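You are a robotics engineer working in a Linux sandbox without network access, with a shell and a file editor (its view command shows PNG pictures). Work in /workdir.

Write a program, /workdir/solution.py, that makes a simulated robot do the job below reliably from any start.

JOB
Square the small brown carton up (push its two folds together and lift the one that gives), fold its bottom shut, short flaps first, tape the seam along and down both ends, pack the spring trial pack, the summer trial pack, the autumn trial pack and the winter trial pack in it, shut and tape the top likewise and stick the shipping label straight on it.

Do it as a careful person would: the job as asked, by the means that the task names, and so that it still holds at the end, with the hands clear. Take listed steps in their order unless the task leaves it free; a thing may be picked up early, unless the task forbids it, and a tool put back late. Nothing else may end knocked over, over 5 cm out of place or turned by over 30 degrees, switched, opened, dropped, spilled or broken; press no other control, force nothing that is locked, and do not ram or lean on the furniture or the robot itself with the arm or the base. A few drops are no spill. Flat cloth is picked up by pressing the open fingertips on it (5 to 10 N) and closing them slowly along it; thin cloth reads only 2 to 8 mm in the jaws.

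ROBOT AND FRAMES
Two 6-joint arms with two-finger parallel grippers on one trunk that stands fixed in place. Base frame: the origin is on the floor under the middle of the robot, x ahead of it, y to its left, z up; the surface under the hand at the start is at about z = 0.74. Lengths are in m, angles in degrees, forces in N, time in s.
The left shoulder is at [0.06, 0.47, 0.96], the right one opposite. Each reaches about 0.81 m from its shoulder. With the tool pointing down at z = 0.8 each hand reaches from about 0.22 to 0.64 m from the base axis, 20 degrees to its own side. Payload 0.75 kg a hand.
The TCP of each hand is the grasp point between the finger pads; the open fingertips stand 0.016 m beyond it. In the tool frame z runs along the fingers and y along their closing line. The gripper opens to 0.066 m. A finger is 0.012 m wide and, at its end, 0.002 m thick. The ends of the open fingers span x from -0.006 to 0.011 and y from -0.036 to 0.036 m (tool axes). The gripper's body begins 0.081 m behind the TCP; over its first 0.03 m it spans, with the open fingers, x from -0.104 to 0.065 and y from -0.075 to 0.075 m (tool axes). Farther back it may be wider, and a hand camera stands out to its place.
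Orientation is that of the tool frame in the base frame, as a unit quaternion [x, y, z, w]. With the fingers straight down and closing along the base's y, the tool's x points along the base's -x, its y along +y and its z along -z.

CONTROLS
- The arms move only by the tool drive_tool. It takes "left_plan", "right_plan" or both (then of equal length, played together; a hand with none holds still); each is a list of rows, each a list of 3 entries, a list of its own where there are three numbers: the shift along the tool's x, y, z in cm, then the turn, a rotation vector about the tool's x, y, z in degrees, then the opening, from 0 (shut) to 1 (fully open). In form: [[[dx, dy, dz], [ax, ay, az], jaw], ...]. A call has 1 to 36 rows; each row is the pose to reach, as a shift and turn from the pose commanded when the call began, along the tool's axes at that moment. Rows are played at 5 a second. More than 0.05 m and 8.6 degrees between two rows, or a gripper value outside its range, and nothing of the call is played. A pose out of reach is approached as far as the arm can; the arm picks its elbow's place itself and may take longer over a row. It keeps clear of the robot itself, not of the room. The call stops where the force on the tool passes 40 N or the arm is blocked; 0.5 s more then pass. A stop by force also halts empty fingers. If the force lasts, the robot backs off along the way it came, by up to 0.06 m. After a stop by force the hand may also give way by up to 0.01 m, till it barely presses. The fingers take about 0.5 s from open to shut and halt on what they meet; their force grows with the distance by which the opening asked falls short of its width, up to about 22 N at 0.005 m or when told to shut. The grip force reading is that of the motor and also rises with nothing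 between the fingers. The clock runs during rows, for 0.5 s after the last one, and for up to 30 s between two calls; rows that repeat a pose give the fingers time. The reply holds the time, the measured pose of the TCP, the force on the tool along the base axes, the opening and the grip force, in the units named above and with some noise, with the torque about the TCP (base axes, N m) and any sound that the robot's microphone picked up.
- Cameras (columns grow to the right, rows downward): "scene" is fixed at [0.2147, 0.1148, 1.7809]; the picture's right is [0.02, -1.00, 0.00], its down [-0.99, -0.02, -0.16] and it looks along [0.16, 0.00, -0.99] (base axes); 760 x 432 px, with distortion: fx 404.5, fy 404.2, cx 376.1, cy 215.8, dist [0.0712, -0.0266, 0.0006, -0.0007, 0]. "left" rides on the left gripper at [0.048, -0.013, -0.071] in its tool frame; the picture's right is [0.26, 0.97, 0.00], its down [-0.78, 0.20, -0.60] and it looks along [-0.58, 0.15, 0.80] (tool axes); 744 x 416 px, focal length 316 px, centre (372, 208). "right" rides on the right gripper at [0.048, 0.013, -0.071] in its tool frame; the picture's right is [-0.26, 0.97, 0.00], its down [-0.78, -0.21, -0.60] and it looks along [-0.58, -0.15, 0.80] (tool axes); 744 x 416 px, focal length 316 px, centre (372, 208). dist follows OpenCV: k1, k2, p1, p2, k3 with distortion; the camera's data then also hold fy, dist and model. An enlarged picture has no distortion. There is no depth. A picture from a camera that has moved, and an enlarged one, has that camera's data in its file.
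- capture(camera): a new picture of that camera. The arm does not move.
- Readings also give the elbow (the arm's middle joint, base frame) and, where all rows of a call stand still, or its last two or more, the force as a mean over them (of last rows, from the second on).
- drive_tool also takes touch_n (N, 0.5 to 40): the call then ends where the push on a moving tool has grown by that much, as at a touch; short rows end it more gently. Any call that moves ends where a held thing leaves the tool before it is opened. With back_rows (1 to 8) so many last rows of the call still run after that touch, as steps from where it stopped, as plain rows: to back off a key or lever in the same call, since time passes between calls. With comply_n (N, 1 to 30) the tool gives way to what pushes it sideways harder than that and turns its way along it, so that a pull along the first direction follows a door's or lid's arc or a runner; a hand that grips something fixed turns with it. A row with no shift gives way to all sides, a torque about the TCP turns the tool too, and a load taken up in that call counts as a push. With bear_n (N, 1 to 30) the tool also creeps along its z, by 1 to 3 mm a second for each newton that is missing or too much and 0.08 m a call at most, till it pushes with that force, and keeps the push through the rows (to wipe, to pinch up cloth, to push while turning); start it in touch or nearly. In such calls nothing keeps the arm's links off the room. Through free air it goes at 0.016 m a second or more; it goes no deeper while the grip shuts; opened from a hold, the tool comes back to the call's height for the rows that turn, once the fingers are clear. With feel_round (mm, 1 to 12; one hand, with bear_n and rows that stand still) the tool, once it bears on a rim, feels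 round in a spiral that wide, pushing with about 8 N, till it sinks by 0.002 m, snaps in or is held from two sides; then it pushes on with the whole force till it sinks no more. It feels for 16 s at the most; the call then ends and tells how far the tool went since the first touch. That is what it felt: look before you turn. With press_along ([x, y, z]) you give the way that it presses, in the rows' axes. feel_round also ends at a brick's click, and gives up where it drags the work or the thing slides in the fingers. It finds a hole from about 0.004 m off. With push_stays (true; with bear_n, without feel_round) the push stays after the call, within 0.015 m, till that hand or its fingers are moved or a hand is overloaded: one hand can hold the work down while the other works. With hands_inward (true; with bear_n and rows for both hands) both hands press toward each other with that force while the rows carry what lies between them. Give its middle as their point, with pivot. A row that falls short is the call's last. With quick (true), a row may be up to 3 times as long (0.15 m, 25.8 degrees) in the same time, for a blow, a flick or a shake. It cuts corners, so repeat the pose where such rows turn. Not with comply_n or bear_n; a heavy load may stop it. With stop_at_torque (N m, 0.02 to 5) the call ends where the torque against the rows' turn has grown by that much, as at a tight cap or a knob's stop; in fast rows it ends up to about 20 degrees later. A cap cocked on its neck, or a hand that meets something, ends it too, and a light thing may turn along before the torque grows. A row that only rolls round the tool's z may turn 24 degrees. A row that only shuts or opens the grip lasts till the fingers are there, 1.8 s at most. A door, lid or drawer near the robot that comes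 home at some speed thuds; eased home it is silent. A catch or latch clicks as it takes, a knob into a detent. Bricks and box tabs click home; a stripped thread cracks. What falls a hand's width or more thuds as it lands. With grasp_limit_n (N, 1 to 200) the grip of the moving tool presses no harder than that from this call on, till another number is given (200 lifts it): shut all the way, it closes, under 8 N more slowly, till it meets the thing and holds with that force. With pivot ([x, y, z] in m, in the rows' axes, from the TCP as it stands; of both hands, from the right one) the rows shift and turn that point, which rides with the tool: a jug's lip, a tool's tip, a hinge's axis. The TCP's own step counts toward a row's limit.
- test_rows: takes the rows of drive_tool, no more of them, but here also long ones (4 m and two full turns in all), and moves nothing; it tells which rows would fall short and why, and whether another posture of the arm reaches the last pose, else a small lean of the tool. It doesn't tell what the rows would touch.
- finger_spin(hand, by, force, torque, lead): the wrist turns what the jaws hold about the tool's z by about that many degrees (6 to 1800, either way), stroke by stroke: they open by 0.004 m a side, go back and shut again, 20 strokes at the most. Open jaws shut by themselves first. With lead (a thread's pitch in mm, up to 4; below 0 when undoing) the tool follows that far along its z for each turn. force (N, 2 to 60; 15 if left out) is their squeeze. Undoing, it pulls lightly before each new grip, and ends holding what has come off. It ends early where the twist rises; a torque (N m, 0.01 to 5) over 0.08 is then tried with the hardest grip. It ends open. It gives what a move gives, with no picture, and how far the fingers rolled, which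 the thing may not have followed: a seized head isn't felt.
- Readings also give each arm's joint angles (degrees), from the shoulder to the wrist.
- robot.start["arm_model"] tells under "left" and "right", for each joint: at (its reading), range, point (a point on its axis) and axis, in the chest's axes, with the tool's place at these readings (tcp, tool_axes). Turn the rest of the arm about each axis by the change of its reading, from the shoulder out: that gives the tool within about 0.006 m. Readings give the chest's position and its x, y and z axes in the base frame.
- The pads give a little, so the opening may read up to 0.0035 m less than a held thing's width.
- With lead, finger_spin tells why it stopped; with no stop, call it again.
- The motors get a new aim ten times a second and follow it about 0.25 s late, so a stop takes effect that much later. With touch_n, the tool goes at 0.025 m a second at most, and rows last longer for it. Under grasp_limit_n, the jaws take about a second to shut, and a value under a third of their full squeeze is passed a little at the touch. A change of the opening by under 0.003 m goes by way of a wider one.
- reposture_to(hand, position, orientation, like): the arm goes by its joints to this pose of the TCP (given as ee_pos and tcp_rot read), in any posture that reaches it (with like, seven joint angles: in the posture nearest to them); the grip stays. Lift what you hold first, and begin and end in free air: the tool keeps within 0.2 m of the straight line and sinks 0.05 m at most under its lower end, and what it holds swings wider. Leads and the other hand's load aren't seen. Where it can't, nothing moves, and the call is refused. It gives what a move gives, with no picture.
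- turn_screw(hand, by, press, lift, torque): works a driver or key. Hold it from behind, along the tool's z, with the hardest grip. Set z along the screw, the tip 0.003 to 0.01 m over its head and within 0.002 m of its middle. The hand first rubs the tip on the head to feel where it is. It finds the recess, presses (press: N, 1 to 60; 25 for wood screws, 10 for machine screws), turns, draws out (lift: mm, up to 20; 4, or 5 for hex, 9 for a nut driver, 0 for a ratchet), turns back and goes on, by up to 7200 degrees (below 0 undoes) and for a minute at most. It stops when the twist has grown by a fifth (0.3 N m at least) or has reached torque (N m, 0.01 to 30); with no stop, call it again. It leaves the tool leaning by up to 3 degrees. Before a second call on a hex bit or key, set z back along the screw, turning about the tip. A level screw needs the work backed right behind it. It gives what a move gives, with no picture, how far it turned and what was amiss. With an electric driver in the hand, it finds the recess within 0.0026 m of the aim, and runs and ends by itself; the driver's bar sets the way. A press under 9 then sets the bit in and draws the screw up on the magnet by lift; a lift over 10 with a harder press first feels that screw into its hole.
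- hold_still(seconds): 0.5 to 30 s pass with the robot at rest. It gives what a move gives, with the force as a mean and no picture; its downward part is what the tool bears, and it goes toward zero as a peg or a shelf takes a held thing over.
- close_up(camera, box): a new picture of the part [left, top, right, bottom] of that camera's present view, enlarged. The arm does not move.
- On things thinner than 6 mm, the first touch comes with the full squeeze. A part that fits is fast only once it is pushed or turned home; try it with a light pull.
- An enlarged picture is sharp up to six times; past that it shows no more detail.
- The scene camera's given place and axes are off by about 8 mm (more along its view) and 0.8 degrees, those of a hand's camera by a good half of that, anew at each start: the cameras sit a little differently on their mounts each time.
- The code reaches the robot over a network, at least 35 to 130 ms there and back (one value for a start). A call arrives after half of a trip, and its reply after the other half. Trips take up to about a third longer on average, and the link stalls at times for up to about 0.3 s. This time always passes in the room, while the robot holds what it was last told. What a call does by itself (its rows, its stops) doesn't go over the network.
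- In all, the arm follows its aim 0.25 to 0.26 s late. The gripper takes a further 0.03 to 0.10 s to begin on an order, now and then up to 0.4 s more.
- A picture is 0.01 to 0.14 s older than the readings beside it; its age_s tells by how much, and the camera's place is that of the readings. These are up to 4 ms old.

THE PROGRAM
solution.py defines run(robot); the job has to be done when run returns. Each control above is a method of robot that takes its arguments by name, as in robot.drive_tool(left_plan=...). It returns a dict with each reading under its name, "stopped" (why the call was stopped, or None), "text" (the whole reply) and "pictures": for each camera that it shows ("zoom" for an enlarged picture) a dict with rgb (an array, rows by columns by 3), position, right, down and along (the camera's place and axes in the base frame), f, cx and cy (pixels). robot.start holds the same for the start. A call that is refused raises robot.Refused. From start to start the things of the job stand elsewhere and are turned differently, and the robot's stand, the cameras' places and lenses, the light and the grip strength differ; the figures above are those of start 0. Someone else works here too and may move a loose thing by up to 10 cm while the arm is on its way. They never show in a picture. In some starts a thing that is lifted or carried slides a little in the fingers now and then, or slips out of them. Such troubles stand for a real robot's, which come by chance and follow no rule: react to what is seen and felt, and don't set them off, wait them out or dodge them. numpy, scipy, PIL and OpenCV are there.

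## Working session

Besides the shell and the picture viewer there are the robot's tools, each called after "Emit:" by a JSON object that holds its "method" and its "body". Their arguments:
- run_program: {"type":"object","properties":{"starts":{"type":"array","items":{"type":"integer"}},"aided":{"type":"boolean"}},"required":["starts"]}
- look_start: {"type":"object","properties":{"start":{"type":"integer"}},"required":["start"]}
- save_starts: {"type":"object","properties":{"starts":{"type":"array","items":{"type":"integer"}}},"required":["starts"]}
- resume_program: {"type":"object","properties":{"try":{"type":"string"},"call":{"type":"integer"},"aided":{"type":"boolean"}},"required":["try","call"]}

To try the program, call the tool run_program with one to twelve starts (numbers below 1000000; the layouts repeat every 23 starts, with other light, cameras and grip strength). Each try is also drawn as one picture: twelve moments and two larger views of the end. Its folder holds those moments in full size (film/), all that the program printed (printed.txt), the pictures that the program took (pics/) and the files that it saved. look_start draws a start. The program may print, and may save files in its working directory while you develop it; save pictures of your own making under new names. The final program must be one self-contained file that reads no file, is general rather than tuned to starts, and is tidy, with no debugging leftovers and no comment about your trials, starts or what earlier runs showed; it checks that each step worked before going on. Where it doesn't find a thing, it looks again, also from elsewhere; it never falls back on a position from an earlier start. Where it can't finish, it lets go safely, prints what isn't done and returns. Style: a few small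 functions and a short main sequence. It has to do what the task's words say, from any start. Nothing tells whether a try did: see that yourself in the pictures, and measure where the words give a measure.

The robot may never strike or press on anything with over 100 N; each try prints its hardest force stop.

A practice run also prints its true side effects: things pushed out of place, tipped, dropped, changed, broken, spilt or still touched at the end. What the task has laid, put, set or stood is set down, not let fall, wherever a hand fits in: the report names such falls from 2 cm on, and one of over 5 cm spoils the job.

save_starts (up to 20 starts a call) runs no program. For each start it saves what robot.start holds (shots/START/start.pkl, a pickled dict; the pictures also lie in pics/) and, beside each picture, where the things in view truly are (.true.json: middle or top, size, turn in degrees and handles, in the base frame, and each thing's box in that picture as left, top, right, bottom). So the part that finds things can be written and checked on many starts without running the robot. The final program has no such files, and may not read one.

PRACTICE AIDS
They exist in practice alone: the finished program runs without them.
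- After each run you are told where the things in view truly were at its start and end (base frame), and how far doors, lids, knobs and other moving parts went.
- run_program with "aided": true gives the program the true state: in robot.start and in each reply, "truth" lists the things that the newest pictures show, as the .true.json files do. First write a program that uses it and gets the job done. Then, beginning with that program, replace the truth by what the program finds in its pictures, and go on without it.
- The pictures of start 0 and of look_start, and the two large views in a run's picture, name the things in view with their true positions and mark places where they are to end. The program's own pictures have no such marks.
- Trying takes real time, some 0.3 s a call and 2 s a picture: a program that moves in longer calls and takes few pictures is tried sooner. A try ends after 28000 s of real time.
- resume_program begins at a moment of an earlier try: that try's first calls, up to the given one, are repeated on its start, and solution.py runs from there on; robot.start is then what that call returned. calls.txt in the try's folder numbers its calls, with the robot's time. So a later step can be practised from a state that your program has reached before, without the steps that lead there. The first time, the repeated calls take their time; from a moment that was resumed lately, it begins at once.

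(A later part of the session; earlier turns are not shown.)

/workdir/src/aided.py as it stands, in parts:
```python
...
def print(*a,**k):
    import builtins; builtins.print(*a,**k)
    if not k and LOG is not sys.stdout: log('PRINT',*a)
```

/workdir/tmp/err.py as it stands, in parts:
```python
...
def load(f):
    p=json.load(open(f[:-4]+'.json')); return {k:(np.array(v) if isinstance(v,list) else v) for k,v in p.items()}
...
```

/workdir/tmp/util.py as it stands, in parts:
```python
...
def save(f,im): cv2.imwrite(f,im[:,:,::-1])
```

Emit:
{"method": "run_program", "body": {"starts": [2,6,8,13,22,10], "aided": true}}

```text
start 2: the program ran to its end; ended at 114 s after 66 calls; force stops 0; side effects: none; picture: runs/071_start2/film.png
truly, at the start (base frame, m): spring trial pack middle [0.426, 0.154, 0.76], turned 113.0 degrees; small brown carton inside top [0.355, -0.045, 0.818], turned -90.0 degrees; summer trial pack middle [0.271, 0.159, 0.76], turned -18.0 degrees; autumn trial pack middle [0.437, 0.348, 0.76], turned -51.0 degrees; winter trial pack middle [0.578, 0.106, 0.76], turned -167.0 degrees; shipping label middle [0.555, 0.23, 0.815], turned -90.0 degrees; label feeder middle [0.581, 0.23, 0.777], turned -90.0 degrees; small brown carton left bottom flap middle [0.315, -0.01, 0.748], turned to 0.0 degrees (shut 90.0, open 0.0); small brown carton front bottom flap middle [0.311, -0.045, 0.742], turned to 0.0 degrees (shut 90.0, open 0.0); small brown carton back bottom flap middle [0.311, -0.195, 0.751], turned to 0.0 degrees (shut 90.0, open 0.0); small brown carton left wall middle [0.4, -0.01, 0.748], turned to 2.0 degrees (shut 90.0, open 0.0); small brown carton back wall middle [0.4, -0.195, 0.751], turned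 to 178.0 degrees (shut 90.0, open 0.0); small brown carton left top flap middle [0.485, -0.01, 0.748], turned to 0.0 degrees (shut 90.0, open 0.0); small brown carton front top flap middle [0.489, -0.045, 0.742], turned to 0.0 degrees (shut 90.0, open 0.0); small brown carton back top flap middle [0.489, -0.195, 0.751], turned to 0.0 degrees (shut 90.0, open 0.0)
truly, at the end (base frame, m): small brown carton middle [0.4, -0.045, 0.742], turned -90.0 degrees; spring trial pack middle [0.291, 0.37, 0.76], turned 60.0 degrees; small brown carton inside top [0.355, -0.045, 0.818], turned -90.0 degrees; summer trial pack middle [0.57, 0.41, 0.76], turned 90.0 degrees; autumn trial pack middle [0.437, 0.348, 0.76], turned -51.0 degrees; winter trial pack middle [0.628, 0.084, 0.76], turned -175.0 degrees; shipping label middle [0.555, 0.23, 0.815], turned -90.0 degrees; red tape gun middle [0.414, -0.476, 0.769], turned 10.0 degrees; small brown carton back bottom flap middle [0.311, -0.195, 0.751], turned to 0.0 degrees (shut 90.0, open 0.0); small brown carton right wall middle [0.4, -0.23, 0.744], turned to 2.0 degrees (shut 90.0, open 0.0); small brown carton back wall middle [0.4, -0.195, 0.751], turned to 178.0 degrees (shut 90.0, open 0.0); small brown carton right top flap middle [0.485, -0.23, 0.744], turned to -0.0 degrees (shut 90.0, open 0.0); small brown carton back top flap middle [0.489, -0.195, 0.751], turned to 0.0 degrees (shut 90.0, open 0.0); label feeder middle [0.581, 0.23, 0.777], turned -90.0 degrees
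truly, parts that move: small brown carton left bottom flap turns from 90 (shut) to 0 (open) degrees: 0 at the start, 0 to 0 on the way, 0 at the end; small brown carton front bottom flap turns from 90 (shut) to 0 (open) degrees: 0 at the start, 0 to 0 on the way, 0 at the end; small brown carton back bottom flap turns from 90 (shut) to 0 (open) degrees: 0 at the start, 0 to 0 on the way, 0 at the end; small brown carton left wall turns from 90 (shut) to 0 (open) degrees: 2 at the start, 2 to 2 on the way, 2 at the end; small brown carton back wall turns from 90 (shut) to 0 (open) degrees: 178 at the start, 178 to 178 on the way, 178 at the end; small brown carton left top flap turns from 90 (shut) to 0 (open) degrees: 0 at the start, 0 to 0 on the way, 0 at the end; small brown carton front top flap turns from 90 (shut) to 0 (open) degrees: 0 at the start, 0 to 0 on the way, 0 at the end; small brown carton back top flap turns from 90 (shut) to 0 (open) degrees: 0 at the start, 0 to 0 on the way, 0 at the end
set aside: a finger has come down on the winter pack
set aside: a finger has come down on the winter pack

start 6: the program ran to its end; ended at 75 s after 47 calls; force stops 0; side effects: none; picture: runs/071_start6/film.png
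truly, at the start (base frame, m): spring trial pack middle [0.427, 0.173, 0.76], turned -177.0 degrees; small brown carton inside top [0.343, -0.099, 0.818], turned -74.0 degrees; summer trial pack middle [0.408, 0.336, 0.76], turned 13.0 degrees; autumn trial pack middle [0.638, 0.08, 0.76], turned 27.0 degrees; winter trial pack middle [0.313, 0.116, 0.76], turned -51.0 degrees; shipping label middle [0.603, 0.214, 0.815], turned -80.0 degrees; small brown carton left wall middle [0.376, -0.053, 0.748], turned to 2.0 degrees (shut 90.0, open 0.0); small brown carton left bottom flap middle [0.294, -0.077, 0.748], turned to 0.0 degrees (shut 90.0, open 0.0); small brown carton front bottom flap middle [0.301, -0.112, 0.742], turned to 0.0 degrees (shut 90.0, open 0.0); small brown carton left top flap middle [0.457, -0.029, 0.748], turned to 0.0 degrees (shut 90.0, open 0.0); small brown carton front top flap middle [0.471, -0.062, 0.742], turned to 0.0 degrees (shut 90.0, open 0.0); label feeder middle [0.628, 0.219, 0.777], turned -80.0 degrees; small brown carton back wall middle [0.428, -0.231, 0.751], turned to 178.0 degrees (shut 90.0, open 0.0); small brown carton back bottom flap middle [0.343, -0.256, 0.751], turned to 0.0 degrees (shut 90.0, open 0.0); small brown carton back top flap middle [0.513, -0.206, 0.751], turned to 0.0 degrees (shut 90.0, open 0.0)
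truly, at the end (base frame, m): spring trial pack middle [0.271, 0.348, 0.76], turned -120.0 degrees; small brown carton inside top [0.343, -0.099, 0.818], turned -74.0 degrees; summer trial pack middle [0.408, 0.336, 0.76], turned 13.0 degrees; autumn trial pack middle [0.638, 0.08, 0.76], turned 27.0 degrees; winter trial pack middle [0.313, 0.116, 0.76], turned -51.0 degrees; shipping label middle [0.603, 0.214, 0.815], turned -80.0 degrees; small brown carton back bottom flap middle [0.343, -0.256, 0.751], turned to 0.0 degrees (shut 90.0, open 0.0); red tape gun middle [0.461, -0.432, 0.769], turned -2.0 degrees; small brown carton back wall middle [0.428, -0.231, 0.751], turned to 178.0 degrees (shut 90.0, open 0.0); small brown carton right top flap middle [0.519, -0.24, 0.744], turned to -0.0 degrees (shut 90.0, open 0.0); small brown carton back top flap middle [0.513, -0.206, 0.751], turned to 0.0 degrees (shut 90.0, open 0.0); small brown carton front bottom flap middle [0.301, -0.112, 0.742], turned to 0.0 degrees (shut 90.0, open 0.0)
truly, parts that move: small brown carton left wall turns from 90 (shut) to 0 (open) degrees: 2 at the start, 2 to 2 on the way, 2 at the end; small brown carton left bottom flap turns from 90 (shut) to 0 (open) degrees: 0 at the start, 0 to 0 on the way, 0 at the end; small brown carton front bottom flap turns from 90 (shut) to 0 (open) degrees: 0 at the start, 0 to 0 on the way, 0 at the end; small brown carton left top flap turns from 90 (shut) to 0 (open) degrees: 0 at the start, 0 to 0 on the way, 0 at the end; small brown carton front top flap turns from 90 (shut) to 0 (open) degrees: 0 at the start, 0 to 0 on the way, 0 at the end; small brown carton back wall turns from 90 (shut) to 0 (open) degrees: 178 at the start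, 178 to 178 on the way, 178 at the end; small brown carton back bottom flap turns from 90 (shut) to 0 (open) degrees: 0 at the start, 0 to 0 on the way, 0 at the end; small brown carton back top flap turns from 90 (shut) to 0 (open) degrees: 0 at the start, 0 to 0 on the way, 0 at the end
set aside: a finger has come down on the autumn pack
set aside: a finger has come down on the autumn pack

start 8: the program ran to its end; ended at 146 s after 102 calls; force stops 0; side effects: none; picture: runs/071_start8/film.png
truly, at the start (base frame, m): spring trial pack middle [0.454, 0.326, 0.76], turned 140.0 degrees; small brown carton inside top [0.362, -0.111, 0.818], turned -81.0 degrees; summer trial pack middle [0.339, 0.374, 0.76], turned -25.0 degrees; autumn trial pack middle [0.433, 0.16, 0.76], turned 52.0 degrees; winter trial pack middle [0.583, 0.166, 0.76], turned 120.0 degrees; shipping label middle [0.575, 0.329, 0.815], turned -117.0 degrees; small brown carton left bottom flap middle [0.316, -0.083, 0.748], turned to 0.0 degrees (shut 90.0, open 0.0); label feeder middle [0.599, 0.317, 0.777], turned -117.0 degrees; small brown carton front bottom flap middle [0.318, -0.118, 0.742], turned to 0.0 degrees (shut 90.0, open 0.0); small brown carton left wall middle [0.4, -0.069, 0.748], turned to 2.0 degrees (shut 90.0, open 0.0); small brown carton left top flap middle [0.484, -0.055, 0.748], turned to 0.0 degrees (shut 90.0, open 0.0); small brown carton back bottom flap middle [0.342, -0.266, 0.751], turned to 0.0 degrees (shut 90.0, open 0.0); small brown carton front top flap middle [0.493, -0.089, 0.742], turned to 0.0 degrees (shut 90.0, open 0.0); small brown carton back wall middle [0.43, -0.252, 0.751], turned to 178.0 degrees (shut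 90.0, open 0.0); small brown carton back top flap middle [0.518, -0.237, 0.751], turned to 0.0 degrees (shut 90.0, open 0.0)
truly, at the end (base frame, m): small brown carton middle [0.403, -0.004, 0.742], turned -85.0 degrees; spring trial pack middle [0.454, 0.326, 0.76], turned 140.0 degrees; small brown carton inside top [0.358, -0.008, 0.818], turned -85.0 degrees; summer trial pack middle [0.339, 0.374, 0.76], turned -25.0 degrees; autumn trial pack middle [0.267, 0.266, 0.76], turned 58.0 degrees; winter trial pack middle [0.436, 0.422, 0.76], turned 116.0 degrees; shipping label middle [0.575, 0.329, 0.815], turned -117.0 degrees; small brown carton back bottom flap middle [0.325, -0.139, 0.824], turned to 0.0 degrees (shut 90.0, open 0.0); small brown carton right bottom flap middle [0.333, -0.186, 0.781], turned to 0.0 degrees (shut 90.0, open 0.0); small brown carton back wall middle [0.414, -0.132, 0.824], turned to 148.7 degrees (shut 90.0, open 0.0); small brown carton right wall middle [0.418, -0.178, 0.781], turned to 31.3 degrees (shut 90.0, open 0.0); small brown carton right top flap middle [0.502, -0.171, 0.781], turned to -0.0 degrees (shut 90.0, open 0.0); small brown carton back top flap middle [0.502, -0.124, 0.823], turned to 0.1 degrees (shut 90.0, open 0.0); label feeder middle [0.599, 0.317, 0.777], turned -117.0 degrees; red tape gun middle [0.602, -0.421, 0.769], turned -4.0 degrees
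truly, parts that move: small brown carton left bottom flap turns from 90 (shut) to 0 (open) degrees: 0 at the start, 0 to 0 on the way, 0 at the end; small brown carton front bottom flap turns from 90 (shut) to 0 (open) degrees: 0 at the start, 0 to 0.2 on the way, 0.1 at the end; small brown carton left wall turns from 90 (shut) to 0 (open) degrees: 2 at the start, 2 to 92.2 on the way, 31.3 at the end; small brown carton left top flap turns from 90 (shut) to 0 (open) degrees: 0 at the start, 0 to 0.1 on the way, 0.1 at the end; small brown carton back bottom flap turns from 90 (shut) to 0 (open) degrees: 0 at the start, 0 to 0 on the way, 0 at the end; small brown carton front top flap turns from 90 (shut) to 0 (open) degrees: 0 at the start, 0 to 0.5 on the way, 0.3 at the end; small brown carton back wall turns from 90 (shut) to 0 (open) degrees: 178 at the start, 87.8 to 178 on the way, 148.7 at the end; small brown carton back top flap turns from 90 (shut) to 0 (open) degrees: 0 at the start, 0 to 0.1 on the way, 0.1 at the end
square up: the carton has sprung back
square up: a pose is out of reach

start 13: the program crashed; ended at 61 s after 39 calls; force stops 0; side effects: none; picture: runs/071_start13/film.png
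truly, at the start (base frame, m): spring trial pack middle [0.492, 0.397, 0.76], turned -111.0 degrees; small brown carton inside top [0.477, -0.011, 0.818], turned 170.0 degrees; summer trial pack middle [0.332, 0.201, 0.76], turned -103.0 degrees; autumn trial pack middle [0.311, 0.329, 0.76], turned 144.0 degrees; winter trial pack middle [0.474, 0.22, 0.76], turned -144.0 degrees; shipping label middle [0.613, 0.222, 0.815], turned -72.0 degrees; small brown carton back wall middle [0.321, -0.028, 0.751], turned to 178.0 degrees (shut 90.0, open 0.0); small brown carton back top flap middle [0.306, -0.116, 0.751], turned to 0.0 degrees (shut 90.0, open 0.0); small brown carton back bottom flap middle [0.337, 0.059, 0.751], turned to 0.0 degrees (shut 90.0, open 0.0); small brown carton front top flap middle [0.454, -0.142, 0.742], turned to 0.0 degrees (shut 90.0, open 0.0); small brown carton left wall middle [0.504, -0.061, 0.748], turned to 2.0 degrees (shut 90.0, open 0.0); small brown carton left top flap middle [0.489, -0.144, 0.748], turned to 0.0 degrees (shut 90.0, open 0.0); small brown carton front bottom flap middle [0.484, 0.033, 0.742], turned to 0.0 degrees (shut 90.0, open 0.0); small brown carton left bottom flap middle [0.518, 0.023, 0.748], turned to 0.0 degrees (shut 90.0, open 0.0); label feeder middle [0.637, 0.23, 0.777], turned -72.0 degrees
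truly, at the end (base frame, m): small brown carton middle [0.469, -0.054, 0.742], turned 170.0 degrees; spring trial pack middle [0.492, 0.397, 0.76], turned -111.0 degrees; small brown carton inside top [0.477, -0.011, 0.818], turned 170.0 degrees; summer trial pack middle [0.43, 0.33, 0.76], turned -121.0 degrees; autumn trial pack middle [0.311, 0.329, 0.76], turned 144.0 degrees; winter trial pack middle [0.388, 0.25, 0.76], turned -121.0 degrees; shipping label middle [0.613, 0.222, 0.815], turned -72.0 degrees; red tape gun middle [0.482, -0.491, 0.769], turned 12.0 degrees; small brown carton back top flap middle [0.306, -0.116, 0.751], turned to 0.0 degrees (shut 90.0, open 0.0); small brown carton right top flap middle [0.272, -0.106, 0.744], turned to -0.0 degrees (shut 90.0, open 0.0); small brown carton front top flap middle [0.454, -0.142, 0.742], turned to 0.0 degrees (shut 90.0, open 0.0)
truly, parts that move: small brown carton back wall turns from 90 (shut) to 0 (open) degrees: 178 at the start, 178 to 178 on the way, 178 at the end; small brown carton back top flap turns from 90 (shut) to 0 (open) degrees: 0 at the start, 0 to 0 on the way, 0 at the end; small brown carton back bottom flap turns from 90 (shut) to 0 (open) degrees: 0 at the start, 0 to 0 on the way, 0 at the end; small brown carton front top flap turns from 90 (shut) to 0 (open) degrees: 0 at the start, 0 to 0 on the way, 0 at the end; small brown carton left wall turns from 90 (shut) to 0 (open) degrees: 2 at the start, 2 to 2 on the way, 2 at the end; small brown carton left top flap turns from 90 (shut) to 0 (open) degrees: 0 at the start, 0 to 0 on the way, 0 at the end; small brown carton front bottom flap turns from 90 (shut) to 0 (open) degrees: 0 at the start, 0 to 0 on the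 way, 0 at the end; small brown carton left bottom flap turns from 90 (shut) to 0 (open) degrees: 0 at the start, 0 to 0 on the way, 0 at the end
Traceback (most recent call last):
  File "solution.py", line 1184, in run
    job(robot,stop=6)
    ~~~^^^^^^^^^^^^^^
  File "solution.py", line 1177, in job
    try: persist(g,eye,step,*a,tries=tries)
         ~~~~~~~^^^^^^^^^^^^^^^^^^^^^^^^^^^
  File "solution.py", line 374, in persist
    return step(rig, eye, *arguments)
  File "solution.py", line 564, in square_up
    C, start = eye.tube()
               ~~~~~~~~^^
  File "solution.py", line 1137, in tube
    s.zoom('tube',apply(CF(s.g),[0.05,0,0.04]),165); C=CF(s.g); a=wall(s.g); log('  tube',C[:2,3].round(3),round(heading(C[:3,0])),round(a)); return C,a
                                                                  ~~~~^^^^^
  File "solution.py", line 1034, in wall
    return 180-t['C back wall']['now']
               ~^^^^^^^^^^^^^^^
KeyError: 'C back wall'

start 22: the program ran to its end; ended at 69 s after 42 calls; force stops 0; side effects: tc summer on the floor; tc summer was dropped, not set down; summer trial pack was let fall 69 cm into its place; picture: runs/071_start22/film.png
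truly, at the start (base frame, m): small brown carton middle [0.493, -0.029, 0.742], turned -99.0 degrees; spring trial pack middle [0.377, 0.303, 0.76], turned 144.0 degrees; small brown carton inside top [0.449, -0.022, 0.818], turned -99.0 degrees; summer trial pack middle [0.446, 0.153, 0.76], turned -72.0 degrees; autumn trial pack middle [0.476, 0.305, 0.76], turned 175.0 degrees; winter trial pack middle [0.621, 0.15, 0.76], turned -7.0 degrees; shipping label middle [0.575, 0.302, 0.815], turned -111.0 degrees; small brown carton front bottom flap middle [0.405, -0.014, 0.742], turned to 0.0 degrees (shut 90.0, open 0.0); small brown carton left bottom flap middle [0.415, 0.02, 0.748], turned to 0.0 degrees (shut 90.0, open 0.0); small brown carton back bottom flap middle [0.381, -0.162, 0.751], turned to 0.0 degrees (shut 90.0, open 0.0); small brown carton left wall middle [0.499, 0.006, 0.748], turned to 2.0 degrees (shut 90.0, open 0.0); small brown carton back wall middle [0.468, -0.177, 0.751], turned to 178.0 degrees (shut 90.0, open 0.0); label feeder middle [0.6, 0.293, 0.777], turned -111.0 degrees; small brown carton left top flap middle [0.582, -0.008, 0.748], turned to 0.0 degrees (shut 90.0, open 0.0); small brown carton front top flap middle [0.581, -0.043, 0.742], turned to 0.0 degrees (shut 90.0, open 0.0); small brown carton back top flap middle [0.556, -0.191, 0.751], turned to 0.0 degrees (shut 90.0, open 0.0)
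truly, at the end (base frame, m): small brown carton middle [0.493, -0.029, 0.742], turned -99.0 degrees; spring trial pack middle [0.377, 0.303, 0.76], turned 144.0 degrees; small brown carton inside top [0.449, -0.022, 0.818], turned -99.0 degrees; summer trial pack middle [0.132, 0.457, 0.045], turned -75.0 degrees; autumn trial pack middle [0.476, 0.305, 0.76], turned 175.0 degrees; winter trial pack middle [0.626, 0.146, 0.76], turned -6.0 degrees; shipping label middle [0.575, 0.302, 0.815], turned -111.0 degrees; small brown carton back bottom flap middle [0.381, -0.162, 0.751], turned to 0.0 degrees (shut 90.0, open 0.0); small brown carton right wall middle [0.463, -0.212, 0.744], turned to 2.0 degrees (shut 90.0, open 0.0); red tape gun middle [0.543, -0.496, 0.769], turned 15.0 degrees; small brown carton back wall middle [0.468, -0.177, 0.751], turned to 178.0 degrees (shut 90.0, open 0.0); label feeder middle [0.6, 0.293, 0.777], turned -111.0 degrees; small brown carton right top flap middle [0.546, -0.225, 0.744], turned to -0.0 degrees (shut 90.0, open 0.0)
truly, parts that move: small brown carton front bottom flap turns from 90 (shut) to 0 (open) degrees: 0 at the start, 0 to 0 on the way, 0 at the end; small brown carton left bottom flap turns from 90 (shut) to 0 (open) degrees: 0 at the start, 0 to 0 on the way, 0 at the end; small brown carton back bottom flap turns from 90 (shut) to 0 (open) degrees: 0 at the start, 0 to 0 on the way, 0 at the end; small brown carton left wall turns from 90 (shut) to 0 (open) degrees: 2 at the start, 2 to 2 on the way, 2 at the end; small brown carton back wall turns from 90 (shut) to 0 (open) degrees: 178 at the start, 178 to 178 on the way, 178 at the end; small brown carton left top flap turns from 90 (shut) to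 0 (open) degrees: 0 at the start, 0 to 0 on the way, 0 at the end; small brown carton front top flap turns from 90 (shut) to 0 (open) degrees: 0 at the start, 0 to 0 on the way, 0 at the end; small brown carton back top flap turns from 90 (shut) to 0 (open) degrees: 0 at the start, 0 to 0 on the way, 0 at the end
set aside: a finger has come down on the winter pack
set aside: a finger has come down on the winter pack

start 10: the program ran to its end; ended at 247 s after 144 calls; force stops 0; side effects: none; picture: runs/071_start10/film.png
truly, at the start (base frame, m): spring trial pack middle [0.246, 0.255, 0.76], turned -58.0 degrees; small brown carton inside top [0.272, -0.116, 0.818], turned -56.0 degrees; summer trial pack middle [0.389, 0.41, 0.76], turned -66.0 degrees; autumn trial pack middle [0.405, 0.235, 0.76], turned -62.0 degrees; winter trial pack middle [0.312, 0.11, 0.76], turned -147.0 degrees; shipping label middle [0.526, 0.193, 0.815], turned -108.0 degrees; small brown carton left wall middle [0.289, -0.062, 0.748], turned to 2.0 degrees (shut 90.0, open 0.0); small brown carton left top flap middle [0.36, -0.015, 0.748], turned to 0.0 degrees (shut 90.0, open 0.0); small brown carton front top flap middle [0.383, -0.042, 0.742], turned to 0.0 degrees (shut 90.0, open 0.0); small brown carton left bottom flap middle [0.218, -0.109, 0.748], turned to 0.0 degrees (shut 90.0, open 0.0); small brown carton front bottom flap middle [0.235, -0.14, 0.742], turned to 0.0 degrees (shut 90.0, open 0.0); small brown carton back wall middle [0.392, -0.216, 0.751], turned to 178.0 degrees (shut 90.0, open 0.0); small brown carton back top flap middle [0.466, -0.167, 0.751], turned to 0.0 degrees (shut 90.0, open 0.0); label feeder middle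 [0.551, 0.185, 0.777], turned -108.0 degrees; small brown carton back bottom flap middle [0.318, -0.265, 0.751], turned to 0.0 degrees (shut 90.0, open 0.0); small brown carton right wall middle [0.411, -0.245, 0.744], turned to 2.0 degrees (shut 90.0, open 0.0)
truly, at the end (base frame, m): spring trial pack middle [0.246, 0.255, 0.76], turned -58.0 degrees; small brown carton inside top [0.283, -0.097, 0.818], turned -63.0 degrees; summer trial pack middle [0.389, 0.41, 0.76], turned -66.0 degrees; autumn trial pack middle [0.405, 0.235, 0.76], turned -62.0 degrees; winter trial pack middle [0.552, 0.41, 0.76], turned -91.0 degrees; shipping label middle [0.526, 0.193, 0.815], turned -108.0 degrees; red tape gun middle [0.429, -0.422, 0.769], turned 23.0 degrees; small brown carton right bottom flap middle [0.331, -0.28, 0.744], turned to 0.0 degrees (shut 90.0, open 0.0); small brown carton back bottom flap middle [0.312, -0.251, 0.751], turned to 0.0 degrees (shut 90.0, open 0.0); small brown carton right wall middle [0.407, -0.242, 0.744], turned to 2.0 degrees (shut 90.0, open 0.0); small brown carton back wall middle [0.391, -0.21, 0.751], turned to 178.0 degrees (shut 90.0, open 0.0); small brown carton right top flap middle [0.483, -0.203, 0.744], turned to -0.0 degrees (shut 90.0, open 0.0); small brown carton back top flap middle [0.47, -0.17, 0.751], turned to 0.0 degrees (shut 90.0, open 0.0); small brown carton front bottom flap middle [0.244, -0.117, 0.742], turned to 0.1 degrees (shut 90.0, open 0.0); label feeder middle [0.551, 0.185, 0.777], turned -108.0 degrees; small brown carton left bottom flap middle [0.232, -0.084, 0.748], turned to 0.0 degrees (shut 90.0, open 0.0)
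truly, parts that move: small brown carton left wall turns from 90 (shut) to 0 (open) degrees: 2 at the start, 2 to 2 on the way, 2 at the end; small brown carton left top flap turns from 90 (shut) to 0 (open) degrees: 0 at the start, 0 to 0.1 on the way, 0.1 at the end; small brown carton front top flap turns from 90 (shut) to 0 (open) degrees: 0 at the start, 0 to 0 on the way, 0 at the end; small brown carton left bottom flap turns from 90 (shut) to 0 (open) degrees: 0 at the start, 0 to 0 on the way, 0 at the end; small brown carton front bottom flap turns from 90 (shut) to 0 (open) degrees: 0 at the start, 0 to 0.1 on the way, 0.1 at the end; small brown carton back wall turns from 90 (shut) to 0 (open) degrees: 178 at the start, 178 to 178 on the way, 178 at the end; small brown carton back top flap turns from 90 (shut) to 0 (open) degrees: 0 at the start, 0 to 0 on the way, 0 at the end; small brown carton back bottom flap turns from 90 (shut) to 0 (open) degrees: 0 at the start, 0 to 0 on the way, 0 at the end
set aside: the winter pack is not between the fingers
square up: the flat carton has not followed the hands
square up: the flat carton has not followed the hands
```

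```bash
cd /workdir; for s in 2 6 22 8 10; do echo "== $s"; grep -v '^CK' runs/071_start$s/log.txt | cut -c1-170 | tail -32; done
```

```text
== 2
== 0 making room
== 1 making room
== 2 making room
== 3 making room
  LIMIT left -1.1 [0.6368 0.078  0.772 ] [ 27.  71.  34.  37.  47. -75.]
PRINT set aside: a finger has come down on the winter pack
  LIMIT left -99.0 [0.6278 0.107  1.03  ] [ 25.  54.  23.  29.  72. -59.]
  #51 drive_tool:  | left hand out of reach, approached as far as the arm can: row 17 (row 17: the arm is stretched; short by 0.008 m and 0.0 degrees)
PRINT set aside: a finger has come down on the winter pack
GAVE UP making room a finger has come down on the winter pack
== 6
== 0 making room
== 1 making room
== 2 making room
PRINT set aside: a finger has come down on the autumn pack
PRINT set aside: a finger has come down on the autumn pack
GAVE UP making room a finger has come down on the autumn pack
== 22
== 0 making room
== 1 making room
  #17 drive_tool:  | heard: thud
== 2 making room
== 3 making room
TILTED {'name': 'summer trial pack', 'centre': [0.132, 0.457, 0.045], 'size': [0.052, 0.09, 0.04], 'yaw': -75.0, 'tilt': 90, 'foot_top_z': [0.0, 0.09]}
PRINT set aside: a finger has come down on the winter pack
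  LIMIT left -99.0 [0.6144 0.1658 1.03  ] [ 24.  51.  27.  16.  82. -74.]
  #30 drive_tool:  | left hand out of reach, approached as far as the arm can: row 15 (row 15: the arm is stretched; short by 0.009 m and 0.0 degrees)
TILTED {'name': 'summer trial pack', 'centre': [0.132, 0.457, 0.045], 'size': [0.052, 0.09, 0.04], 'yaw': -75.0, 'tilt': 90, 'foot_top_z': [0.0, 0.09]}
PRINT set aside: a finger has come down on the winter pack
  LIMIT left -99.0 [0.6196 0.1736 1.03  ] [ 20.  50.  27.  27.  82. 101.]
GAVE UP making room a finger has come down on the winter pack
== 8
  tube [ 0.401 -0.07 ] -86 2
  tube [ 0.401 -0.07 ] -86 2
VARIANT 15 21:09:15
  tube [ 0.401 -0.07 ] -86 2
    0.0 2 [ 0.42 -0.07] -88 [-12  27  15] [ -4 -23   2]
    10.0 2 [ 0.42  -0.071] -88 [-9 23 13] [  0 -19  -4]
    20.0 2 [ 0.421 -0.07 ] -88 [-10  26  15] [  1 -21  -2]
    30.0 22 [ 0.422 -0.072] -88 [-4 22 18] [ -2 -21   3]
    45.0 38 [ 0.423 -0.072] -87 [ 4 11  9] [ -2 -21  10]
    60.0 58 [ 0.424 -0.071] -87 [8 6 6] [ -6 -19  19]
    72.0 85 [ 0.416 -0.075] -87 [ 4  2 -2] [-2 -4  4]
    85.0 92 [ 0.419 -0.078] -87 [4 8 3] [ -9 -16  14]
    130 35 [0.401 0.021] -85 [ 4 -2 -2] [-5 -6  0]
  tube [0.4   0.021] -85 32
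PRINT square up: the carton has sprung back
  tube [0.4   0.021] -85 32
VARIANT 25 21:10:33
  tube [0.4   0.021] -85 32
    45.0 31 [0.401 0.   ] -85 [-3  2  3] [-4 -4  0]
    60.0 31 [ 0.403 -0.004] -85 [1 0 1] [-4 -4  0]
    72.0 31 [ 0.403 -0.004] -85 [ 1 -1  2] [-4 -5  0]
    85.0 31 [ 0.403 -0.004] -85 [ 1 -1  1] [-5 -6 -1]
  LIMIT right -99.0 [ 0.4033 -0.0162  0.8697] [ 55.  62.  23. -14. 110.  47.]
  LIMIT right -99.0 [0.4004 0.0166 0.8485] [ 55.  62.  23. -14. 110.  47.]
  #98 drive_tool:  | right hand out of reach, approached as far as the arm can: row 6 (row 6: joint 2 at its end (1 is at the shoulder); short by 0.009 m and 0.0 degrees)
PRINT square up: a pose is out of reach
  LIMIT right -99.0 [ 0.4147 -0.0516  0.8915] [ 54.  64.  17. -14. 112.  46.]
  LIMIT right -99.0 [ 0.4121 -0.0355  0.9388] [ 54.  64.  17. -14. 112.  46.]
  #100 drive_tool:  | right hand out of reach, approached as far as the arm can: row 1 (row 1: the arm is stretched; short by 0.007 m and 0.0 degrees)
  LIMIT right -99.0 [ 0.4121 -0.0355  1.03  ] [ 54.  65.  16. -14. 113.  46.]
  #101 drive_tool:  | right hand out of reach, approached as far as the arm can: row 1 (row 1: the arm is stretched; short by 0.004 m and 0.0 degrees)
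GAVE UP squaring the carton up a pose is out of reach
== 10
== 0 making room
== 1 making room
== 2 making room
== 3 making room
PRINT set aside: the winter pack is not between the fingers
== 4 squaring the carton up
  tube [ 0.309 -0.091] -56 2
  tube [ 0.309 -0.091] -56 2
  tube [ 0.309 -0.091] -56 2
  tube [ 0.315 -0.08 ] -60 2
  tube [ 0.315 -0.08 ] -60 2
  tube [ 0.316 -0.08 ] -61 2
  tube [ 0.316 -0.08 ] -61 2
  tube [ 0.316 -0.08 ] -61 2
  tube [ 0.316 -0.08 ] -61 2
  tube [ 0.317 -0.077] -61 2
  tube [ 0.317 -0.077] -61 2
PRINT square up: the flat carton has not followed the hands
  tube [ 0.319 -0.077] -62 2
  tube [ 0.319 -0.077] -62 2
  tube [ 0.319 -0.077] -62 2
  tube [ 0.319 -0.076] -62 2
  tube [ 0.319 -0.076] -62 2
  tube [ 0.321 -0.077] -62 2
  tube [ 0.321 -0.077] -62 2
  tube [ 0.322 -0.076] -63 2
  tube [ 0.322 -0.076] -63 2
  tube [ 0.322 -0.076] -63 2
  tube [ 0.322 -0.076] -63 2
PRINT square up: the flat carton has not followed the hands
GAVE UP squaring the carton up the flat carton has not followed the hands
```

```bash
cd /workdir && cat runs/071_start22/calls.txt | sed -n 1,32p | cut -c1-200; cat > tmp/hist.py <<'EOF'
import pickle,sys,glob,numpy as np
from scipy.spatial.transform import Rotation as R
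np.set_printoptions(precision=3,suppress=True,linewidth=200)
run,side,a,b=sys.argv[1],sys.argv[2],int(sys.argv[3]),int(sys.argv[4])
for n in range(a,b+1):
    try: d=pickle.load(open(glob.glob('runs/%s*/ck/%d.pkl'%(run,n))[0],'rb'))[0]
    except Exception as e: continue
    l=d['last']
    for h in (['left','right'] if side=='b' else ['left' if side=='l' else 'right']):
        A=d['aim'][h]; p=np.array(l[h+'_ee_pos']); Rm=R.from_quat(l[h+'_tcp_rot']).as_matrix()
        print(n,h[0],'t%.0f'%l['clock'],p,'e',((p-A[:3,3])*1000).round(0),R.from_matrix(Rm@A[:3,:3].T).as_rotvec(degrees=True).round(0),'F',np.round(l[h+'_ft_force']),'w%.3f'%l[h+'_gripper_width'],np.round(np.delete(l[h+'_joint angles'],2)).astype(int),(l['stopped'] or '')[:40])
EOF
python3 tmp/hist.py 071_start22 l 2 30
```

```text
1 3.3 s drive_tool
2 3.4 s capture
3 3.6 s close_up
4 6.6 s drive_tool
5 7.9 s drive_tool
6 8.0 s capture
7 8.8 s drive_tool
8 9.8 s drive_tool
9 12.6 s drive_tool
10 14.1 s drive_tool
11 16.0 s drive_tool
12 21.2 s drive_tool
13 23.4 s drive_tool
14 24.9 s drive_tool
15 25.7 s drive_tool
16 28.1 s drive_tool
17 29.0 s drive_tool
18 30.4 s drive_tool
19 32.1 s drive_tool
20 32.2 s capture
21 32.4 s close_up
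22 35.8 s drive_tool
23 37.1 s drive_tool
24 37.2 s capture
25 38.1 s drive_tool
26 38.9 s drive_tool
27 41.1 s drive_tool
28 41.9 s drive_tool
29 43.8 s drive_tool
30 47.4 s drive_tool
31 50.8 s drive_tool
32 50.9 s capture
2 l t3 [0.299 0.399 1.066] e [ 2. -1. -0.] [-0.  0. -0.] F [ 2. -1.  2.] w0.066 [ 19 -27 115  -3  82  19] 
3 l t3 [0.299 0.399 1.066] e [ 2. -1. -0.] [-0.  0. -0.] F [ 2. -1.  2.] w0.066 [ 19 -27 115  -3  82  19] 
4 l t7 [0.445 0.155 0.903] e [-1.  2.  1.] [ 0. -0. -0.] F [-5.  4.  0.] w0.066 [39 32 74  0 75 57] 
5 l t8 [0.449 0.152 0.838] e [ 3. -1.  6.] [-0. -1. -0.] F [ 0. -1.  2.] w0.066 [39 37 78  0 65 57] 
6 l t8 [0.449 0.152 0.838] e [ 3. -1.  6.] [-0. -1. -0.] F [ 0. -1.  2.] w0.066 [39 37 78  0 65 57] 
7 l t9 [0.446 0.152 0.815] e [ 2. -2.  6.] [-0. -1. -0.] F [ 1. -1.  1.] w0.066 [40 39 79  0 62 57] 
8 l t10 [0.446 0.153 0.811] e [ 2. -2.  5.] [ 0. -1. -0.] F [0. 1. 1.] w0.066 [39 39 79  0 62 58] 
9 l t13 [0.447 0.153 0.771] e [ 3. -2.  5.] [-0. -1. -0.] F [0. 0. 1.] w0.066 [39 44 80  0 57 58] 
10 l t14 [0.447 0.154 0.771] e [ 3. -1.  5.] [-0. -1. -0.] F [ 1. -2.  6.] w0.052 [39 44 80  0 56 58] 
11 l t16 [0.441 0.159 0.826] e [ -3.   4. -16.] [ 1.  1. -0.] F [ 0.  0. -4.] w0.052 [39 38 79  0 66 57] 
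12 l t21 [0.441 0.158 0.846] e [ -2.   3. -15.] [ 1.  1. -0.] F [ 2. -0. -5.] w0.052 [39 36 77  0 68 57] 
13 l t23 [0.272 0.348 0.867] e [ 2. -2. -0.] [0. 0. 0.] F [ 3. -2. -2.] w0.052 [ 30  -7 139   0  49   0] 
14 l t25 [0.273 0.348 0.796] e [ 3. -2.  4.] [-0. -1.  0.] F [ 1. -1. -0.] w0.052 [ 30   6 143   0  30   0] 
15 l t26 [0.271 0.35  0.791] e [ 4. -2.  3.] [-0. -1.  0.] F [ 1. -1.  1.] w0.052 [ 30   6 144   0  30   0] 
16 l t28 [0.269 0.351 0.764] e [ 1. -1.  0.] [ 0. -0.  0.] F [ 1.  0. -5.] w0.052 [ 30  13 144   0  24   0] stopped in row 8 (left hand): the force 
17 l t29 [0.269 0.351 0.765] e [ 2. -1.  1.] [-0. -0. -0.] F [ 2.  0. -3.] w0.066 [ 30  12 144   0  24   0] 
18 l t30 [0.266 0.353 0.862] e [-1.  1. -2.] [0. 0. 0.] F [-0. -0. -3.] w0.066 [ 30  -8 140   0  48   0] 
19 l t32 [0.296 0.398 1.061] e [-1. -2. -4.] [-0.  0. -0.] F [-1.  0. -2.] w0.066 [ 19 -28 117  -3  82  19] 
20 l t32 [0.296 0.398 1.061] e [-1. -2. -4.] [-0.  0. -0.] F [-1.  0. -2.] w0.066 [ 19 -28 117  -3  82  19] 
21 l t32 [0.296 0.398 1.061] e [-1. -2. -4.] [-0.  0. -0.] F [-1.  0. -2.] w0.066 [ 19 -28 117  -3  82  19] 
22 l t36 [0.621 0.152 0.905] e [-0.  2.  3.] [ 0.  0. -0.] F [-6.  4. -0.] w0.066 [ 25  55  34  15  72 -77] 
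23 l t37 [0.623 0.15  0.838] e [2. 0. 6.] [ 0. -0. -0.] F [-0. -0.  1.] w0.066 [ 25  57  43  17  61 -80] 
24 l t37 [0.623 0.15  0.838] e [2. 0. 6.] [ 0. -0. -0.] F [-0. -0.  1.] w0.066 [ 25  57  43  17  61 -80] 
25 l t38 [0.622 0.15  0.815] e [2. 1. 6.] [ 0. -0. -0.] F [ 2. -1.  1.] w0.066 [ 25  59  44  17  59 -81] 
26 l t39 [0.621 0.149 0.812] e [3. 0. 6.] [ 0. -0.  0.] F [ 0. -0.  2.] w0.066 [ 25  59  44  17  58 -81] 
27 l t41 [0.624 0.147 0.804] e [ 6. -2.  0.] [-1. -1.  1.] F [-1.  1.  3.] w0.066 [ 25  60  44  18  57 -81] stopped in row 8 (left hand): the force 
28 l t42 [0.629 0.145 0.809] e [ 5. -2.  5.] [-0. -1.  0.] F [-8.  4.  1.] w0.066 [ 25  60  43  18  57 -81] 
29 l t44 [0.617 0.165 0.838] e [  2.  -1. -12.] [0. 0. 0.] F [ 7. -3. -2.] w0.066 [ 24  53  51  18  57 -82] 
30 l t47 [0.615 0.166 1.017] e [0. 0. 0.] [0. 0. 0.] F [-2.  0. -0.] w0.066 [ 24  55  13  15  90 -72] 
```

View /workdir/runs/071_start22/film.png

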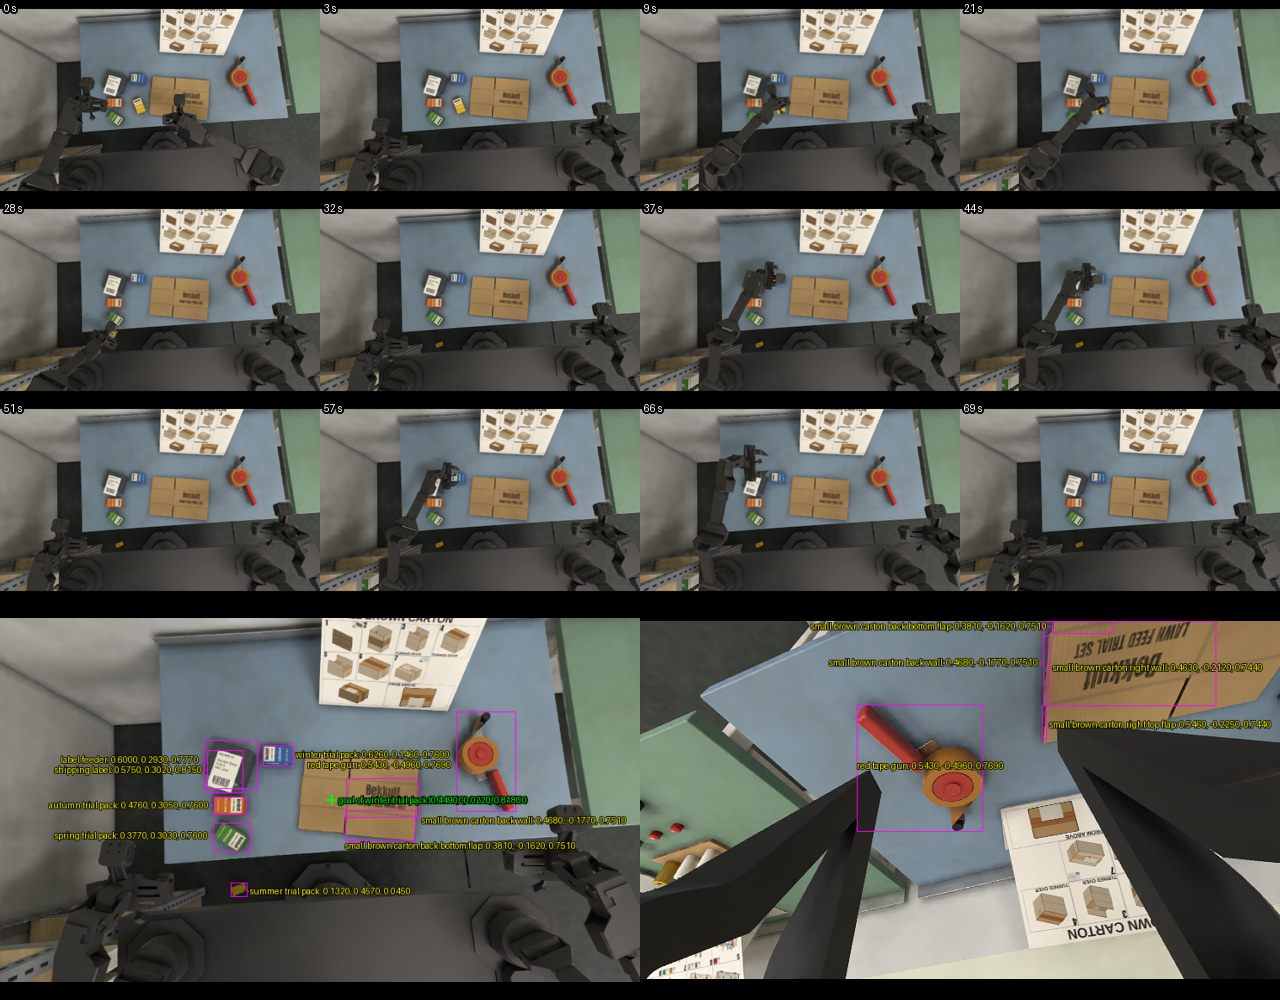

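```bash
cd /workdir && cat > tmp/top.py <<'EOF'
import pickle,numpy as np,cv2,glob,json
from PIL import Image
def project(pic,P):
    d=np.array(P,float)-pic['position']
    x=d@pic['right']/(d@pic['along']); y=d@pic['down']/(d@pic['along'])
    if 'dist' in pic:
        k1,k2,p1,p2,k3=pic['dist']; r2=x*x+y*y; s=1+k1*r2+k2*r2*r2+k3*r2**3
        x,y=x*s+2*p1*x*y+p2*(r2+2*x*x),y*s+p1*(r2+2*y*y)+2*p2*x*y
    return np.stack([pic['cx']+pic['f']*x,pic['cy']+pic.get('fy',pic['f'])*y],-1)
ims=[]
for s in range(23):
    st=pickle.load(open('shots/%d/start.pkl'%s,'rb')); pic=st['pictures']['scene']
    xs=np.arange(0.85,0.1,-0.004); ys=np.arange(0.7,-0.75,-0.004)
    P=np.stack([*np.meshgrid(xs,ys,indexing='ij'),np.full((len(xs),len(ys)),0.74)],-1)
    uv=project(pic,P).astype(np.float32); im=cv2.remap(np.ascontiguousarray(pic['rgb']),uv[...,0],uv[...,1],cv2.INTER_LINEAR)
    for x in (0.2,0.3): r=int((0.85-x)/0.004); im[r,::3]=(255,255,0)
    for y in (0.5,0,-0.5): c=int((0.7-y)/0.004); im[::4,c]=(255,255,0)
    cv2.putText(im,str(s),(2,14),0,0.5,(255,0,0),2); ims.append(im)
ims.append(ims[0]*0)
Image.fromarray(np.vstack([np.hstack(ims[i:i+4]) for i in range(0,24,4)])).save('tmp/a.png')
EOF
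python3 tmp/top.py
```

```text
(no output)
```

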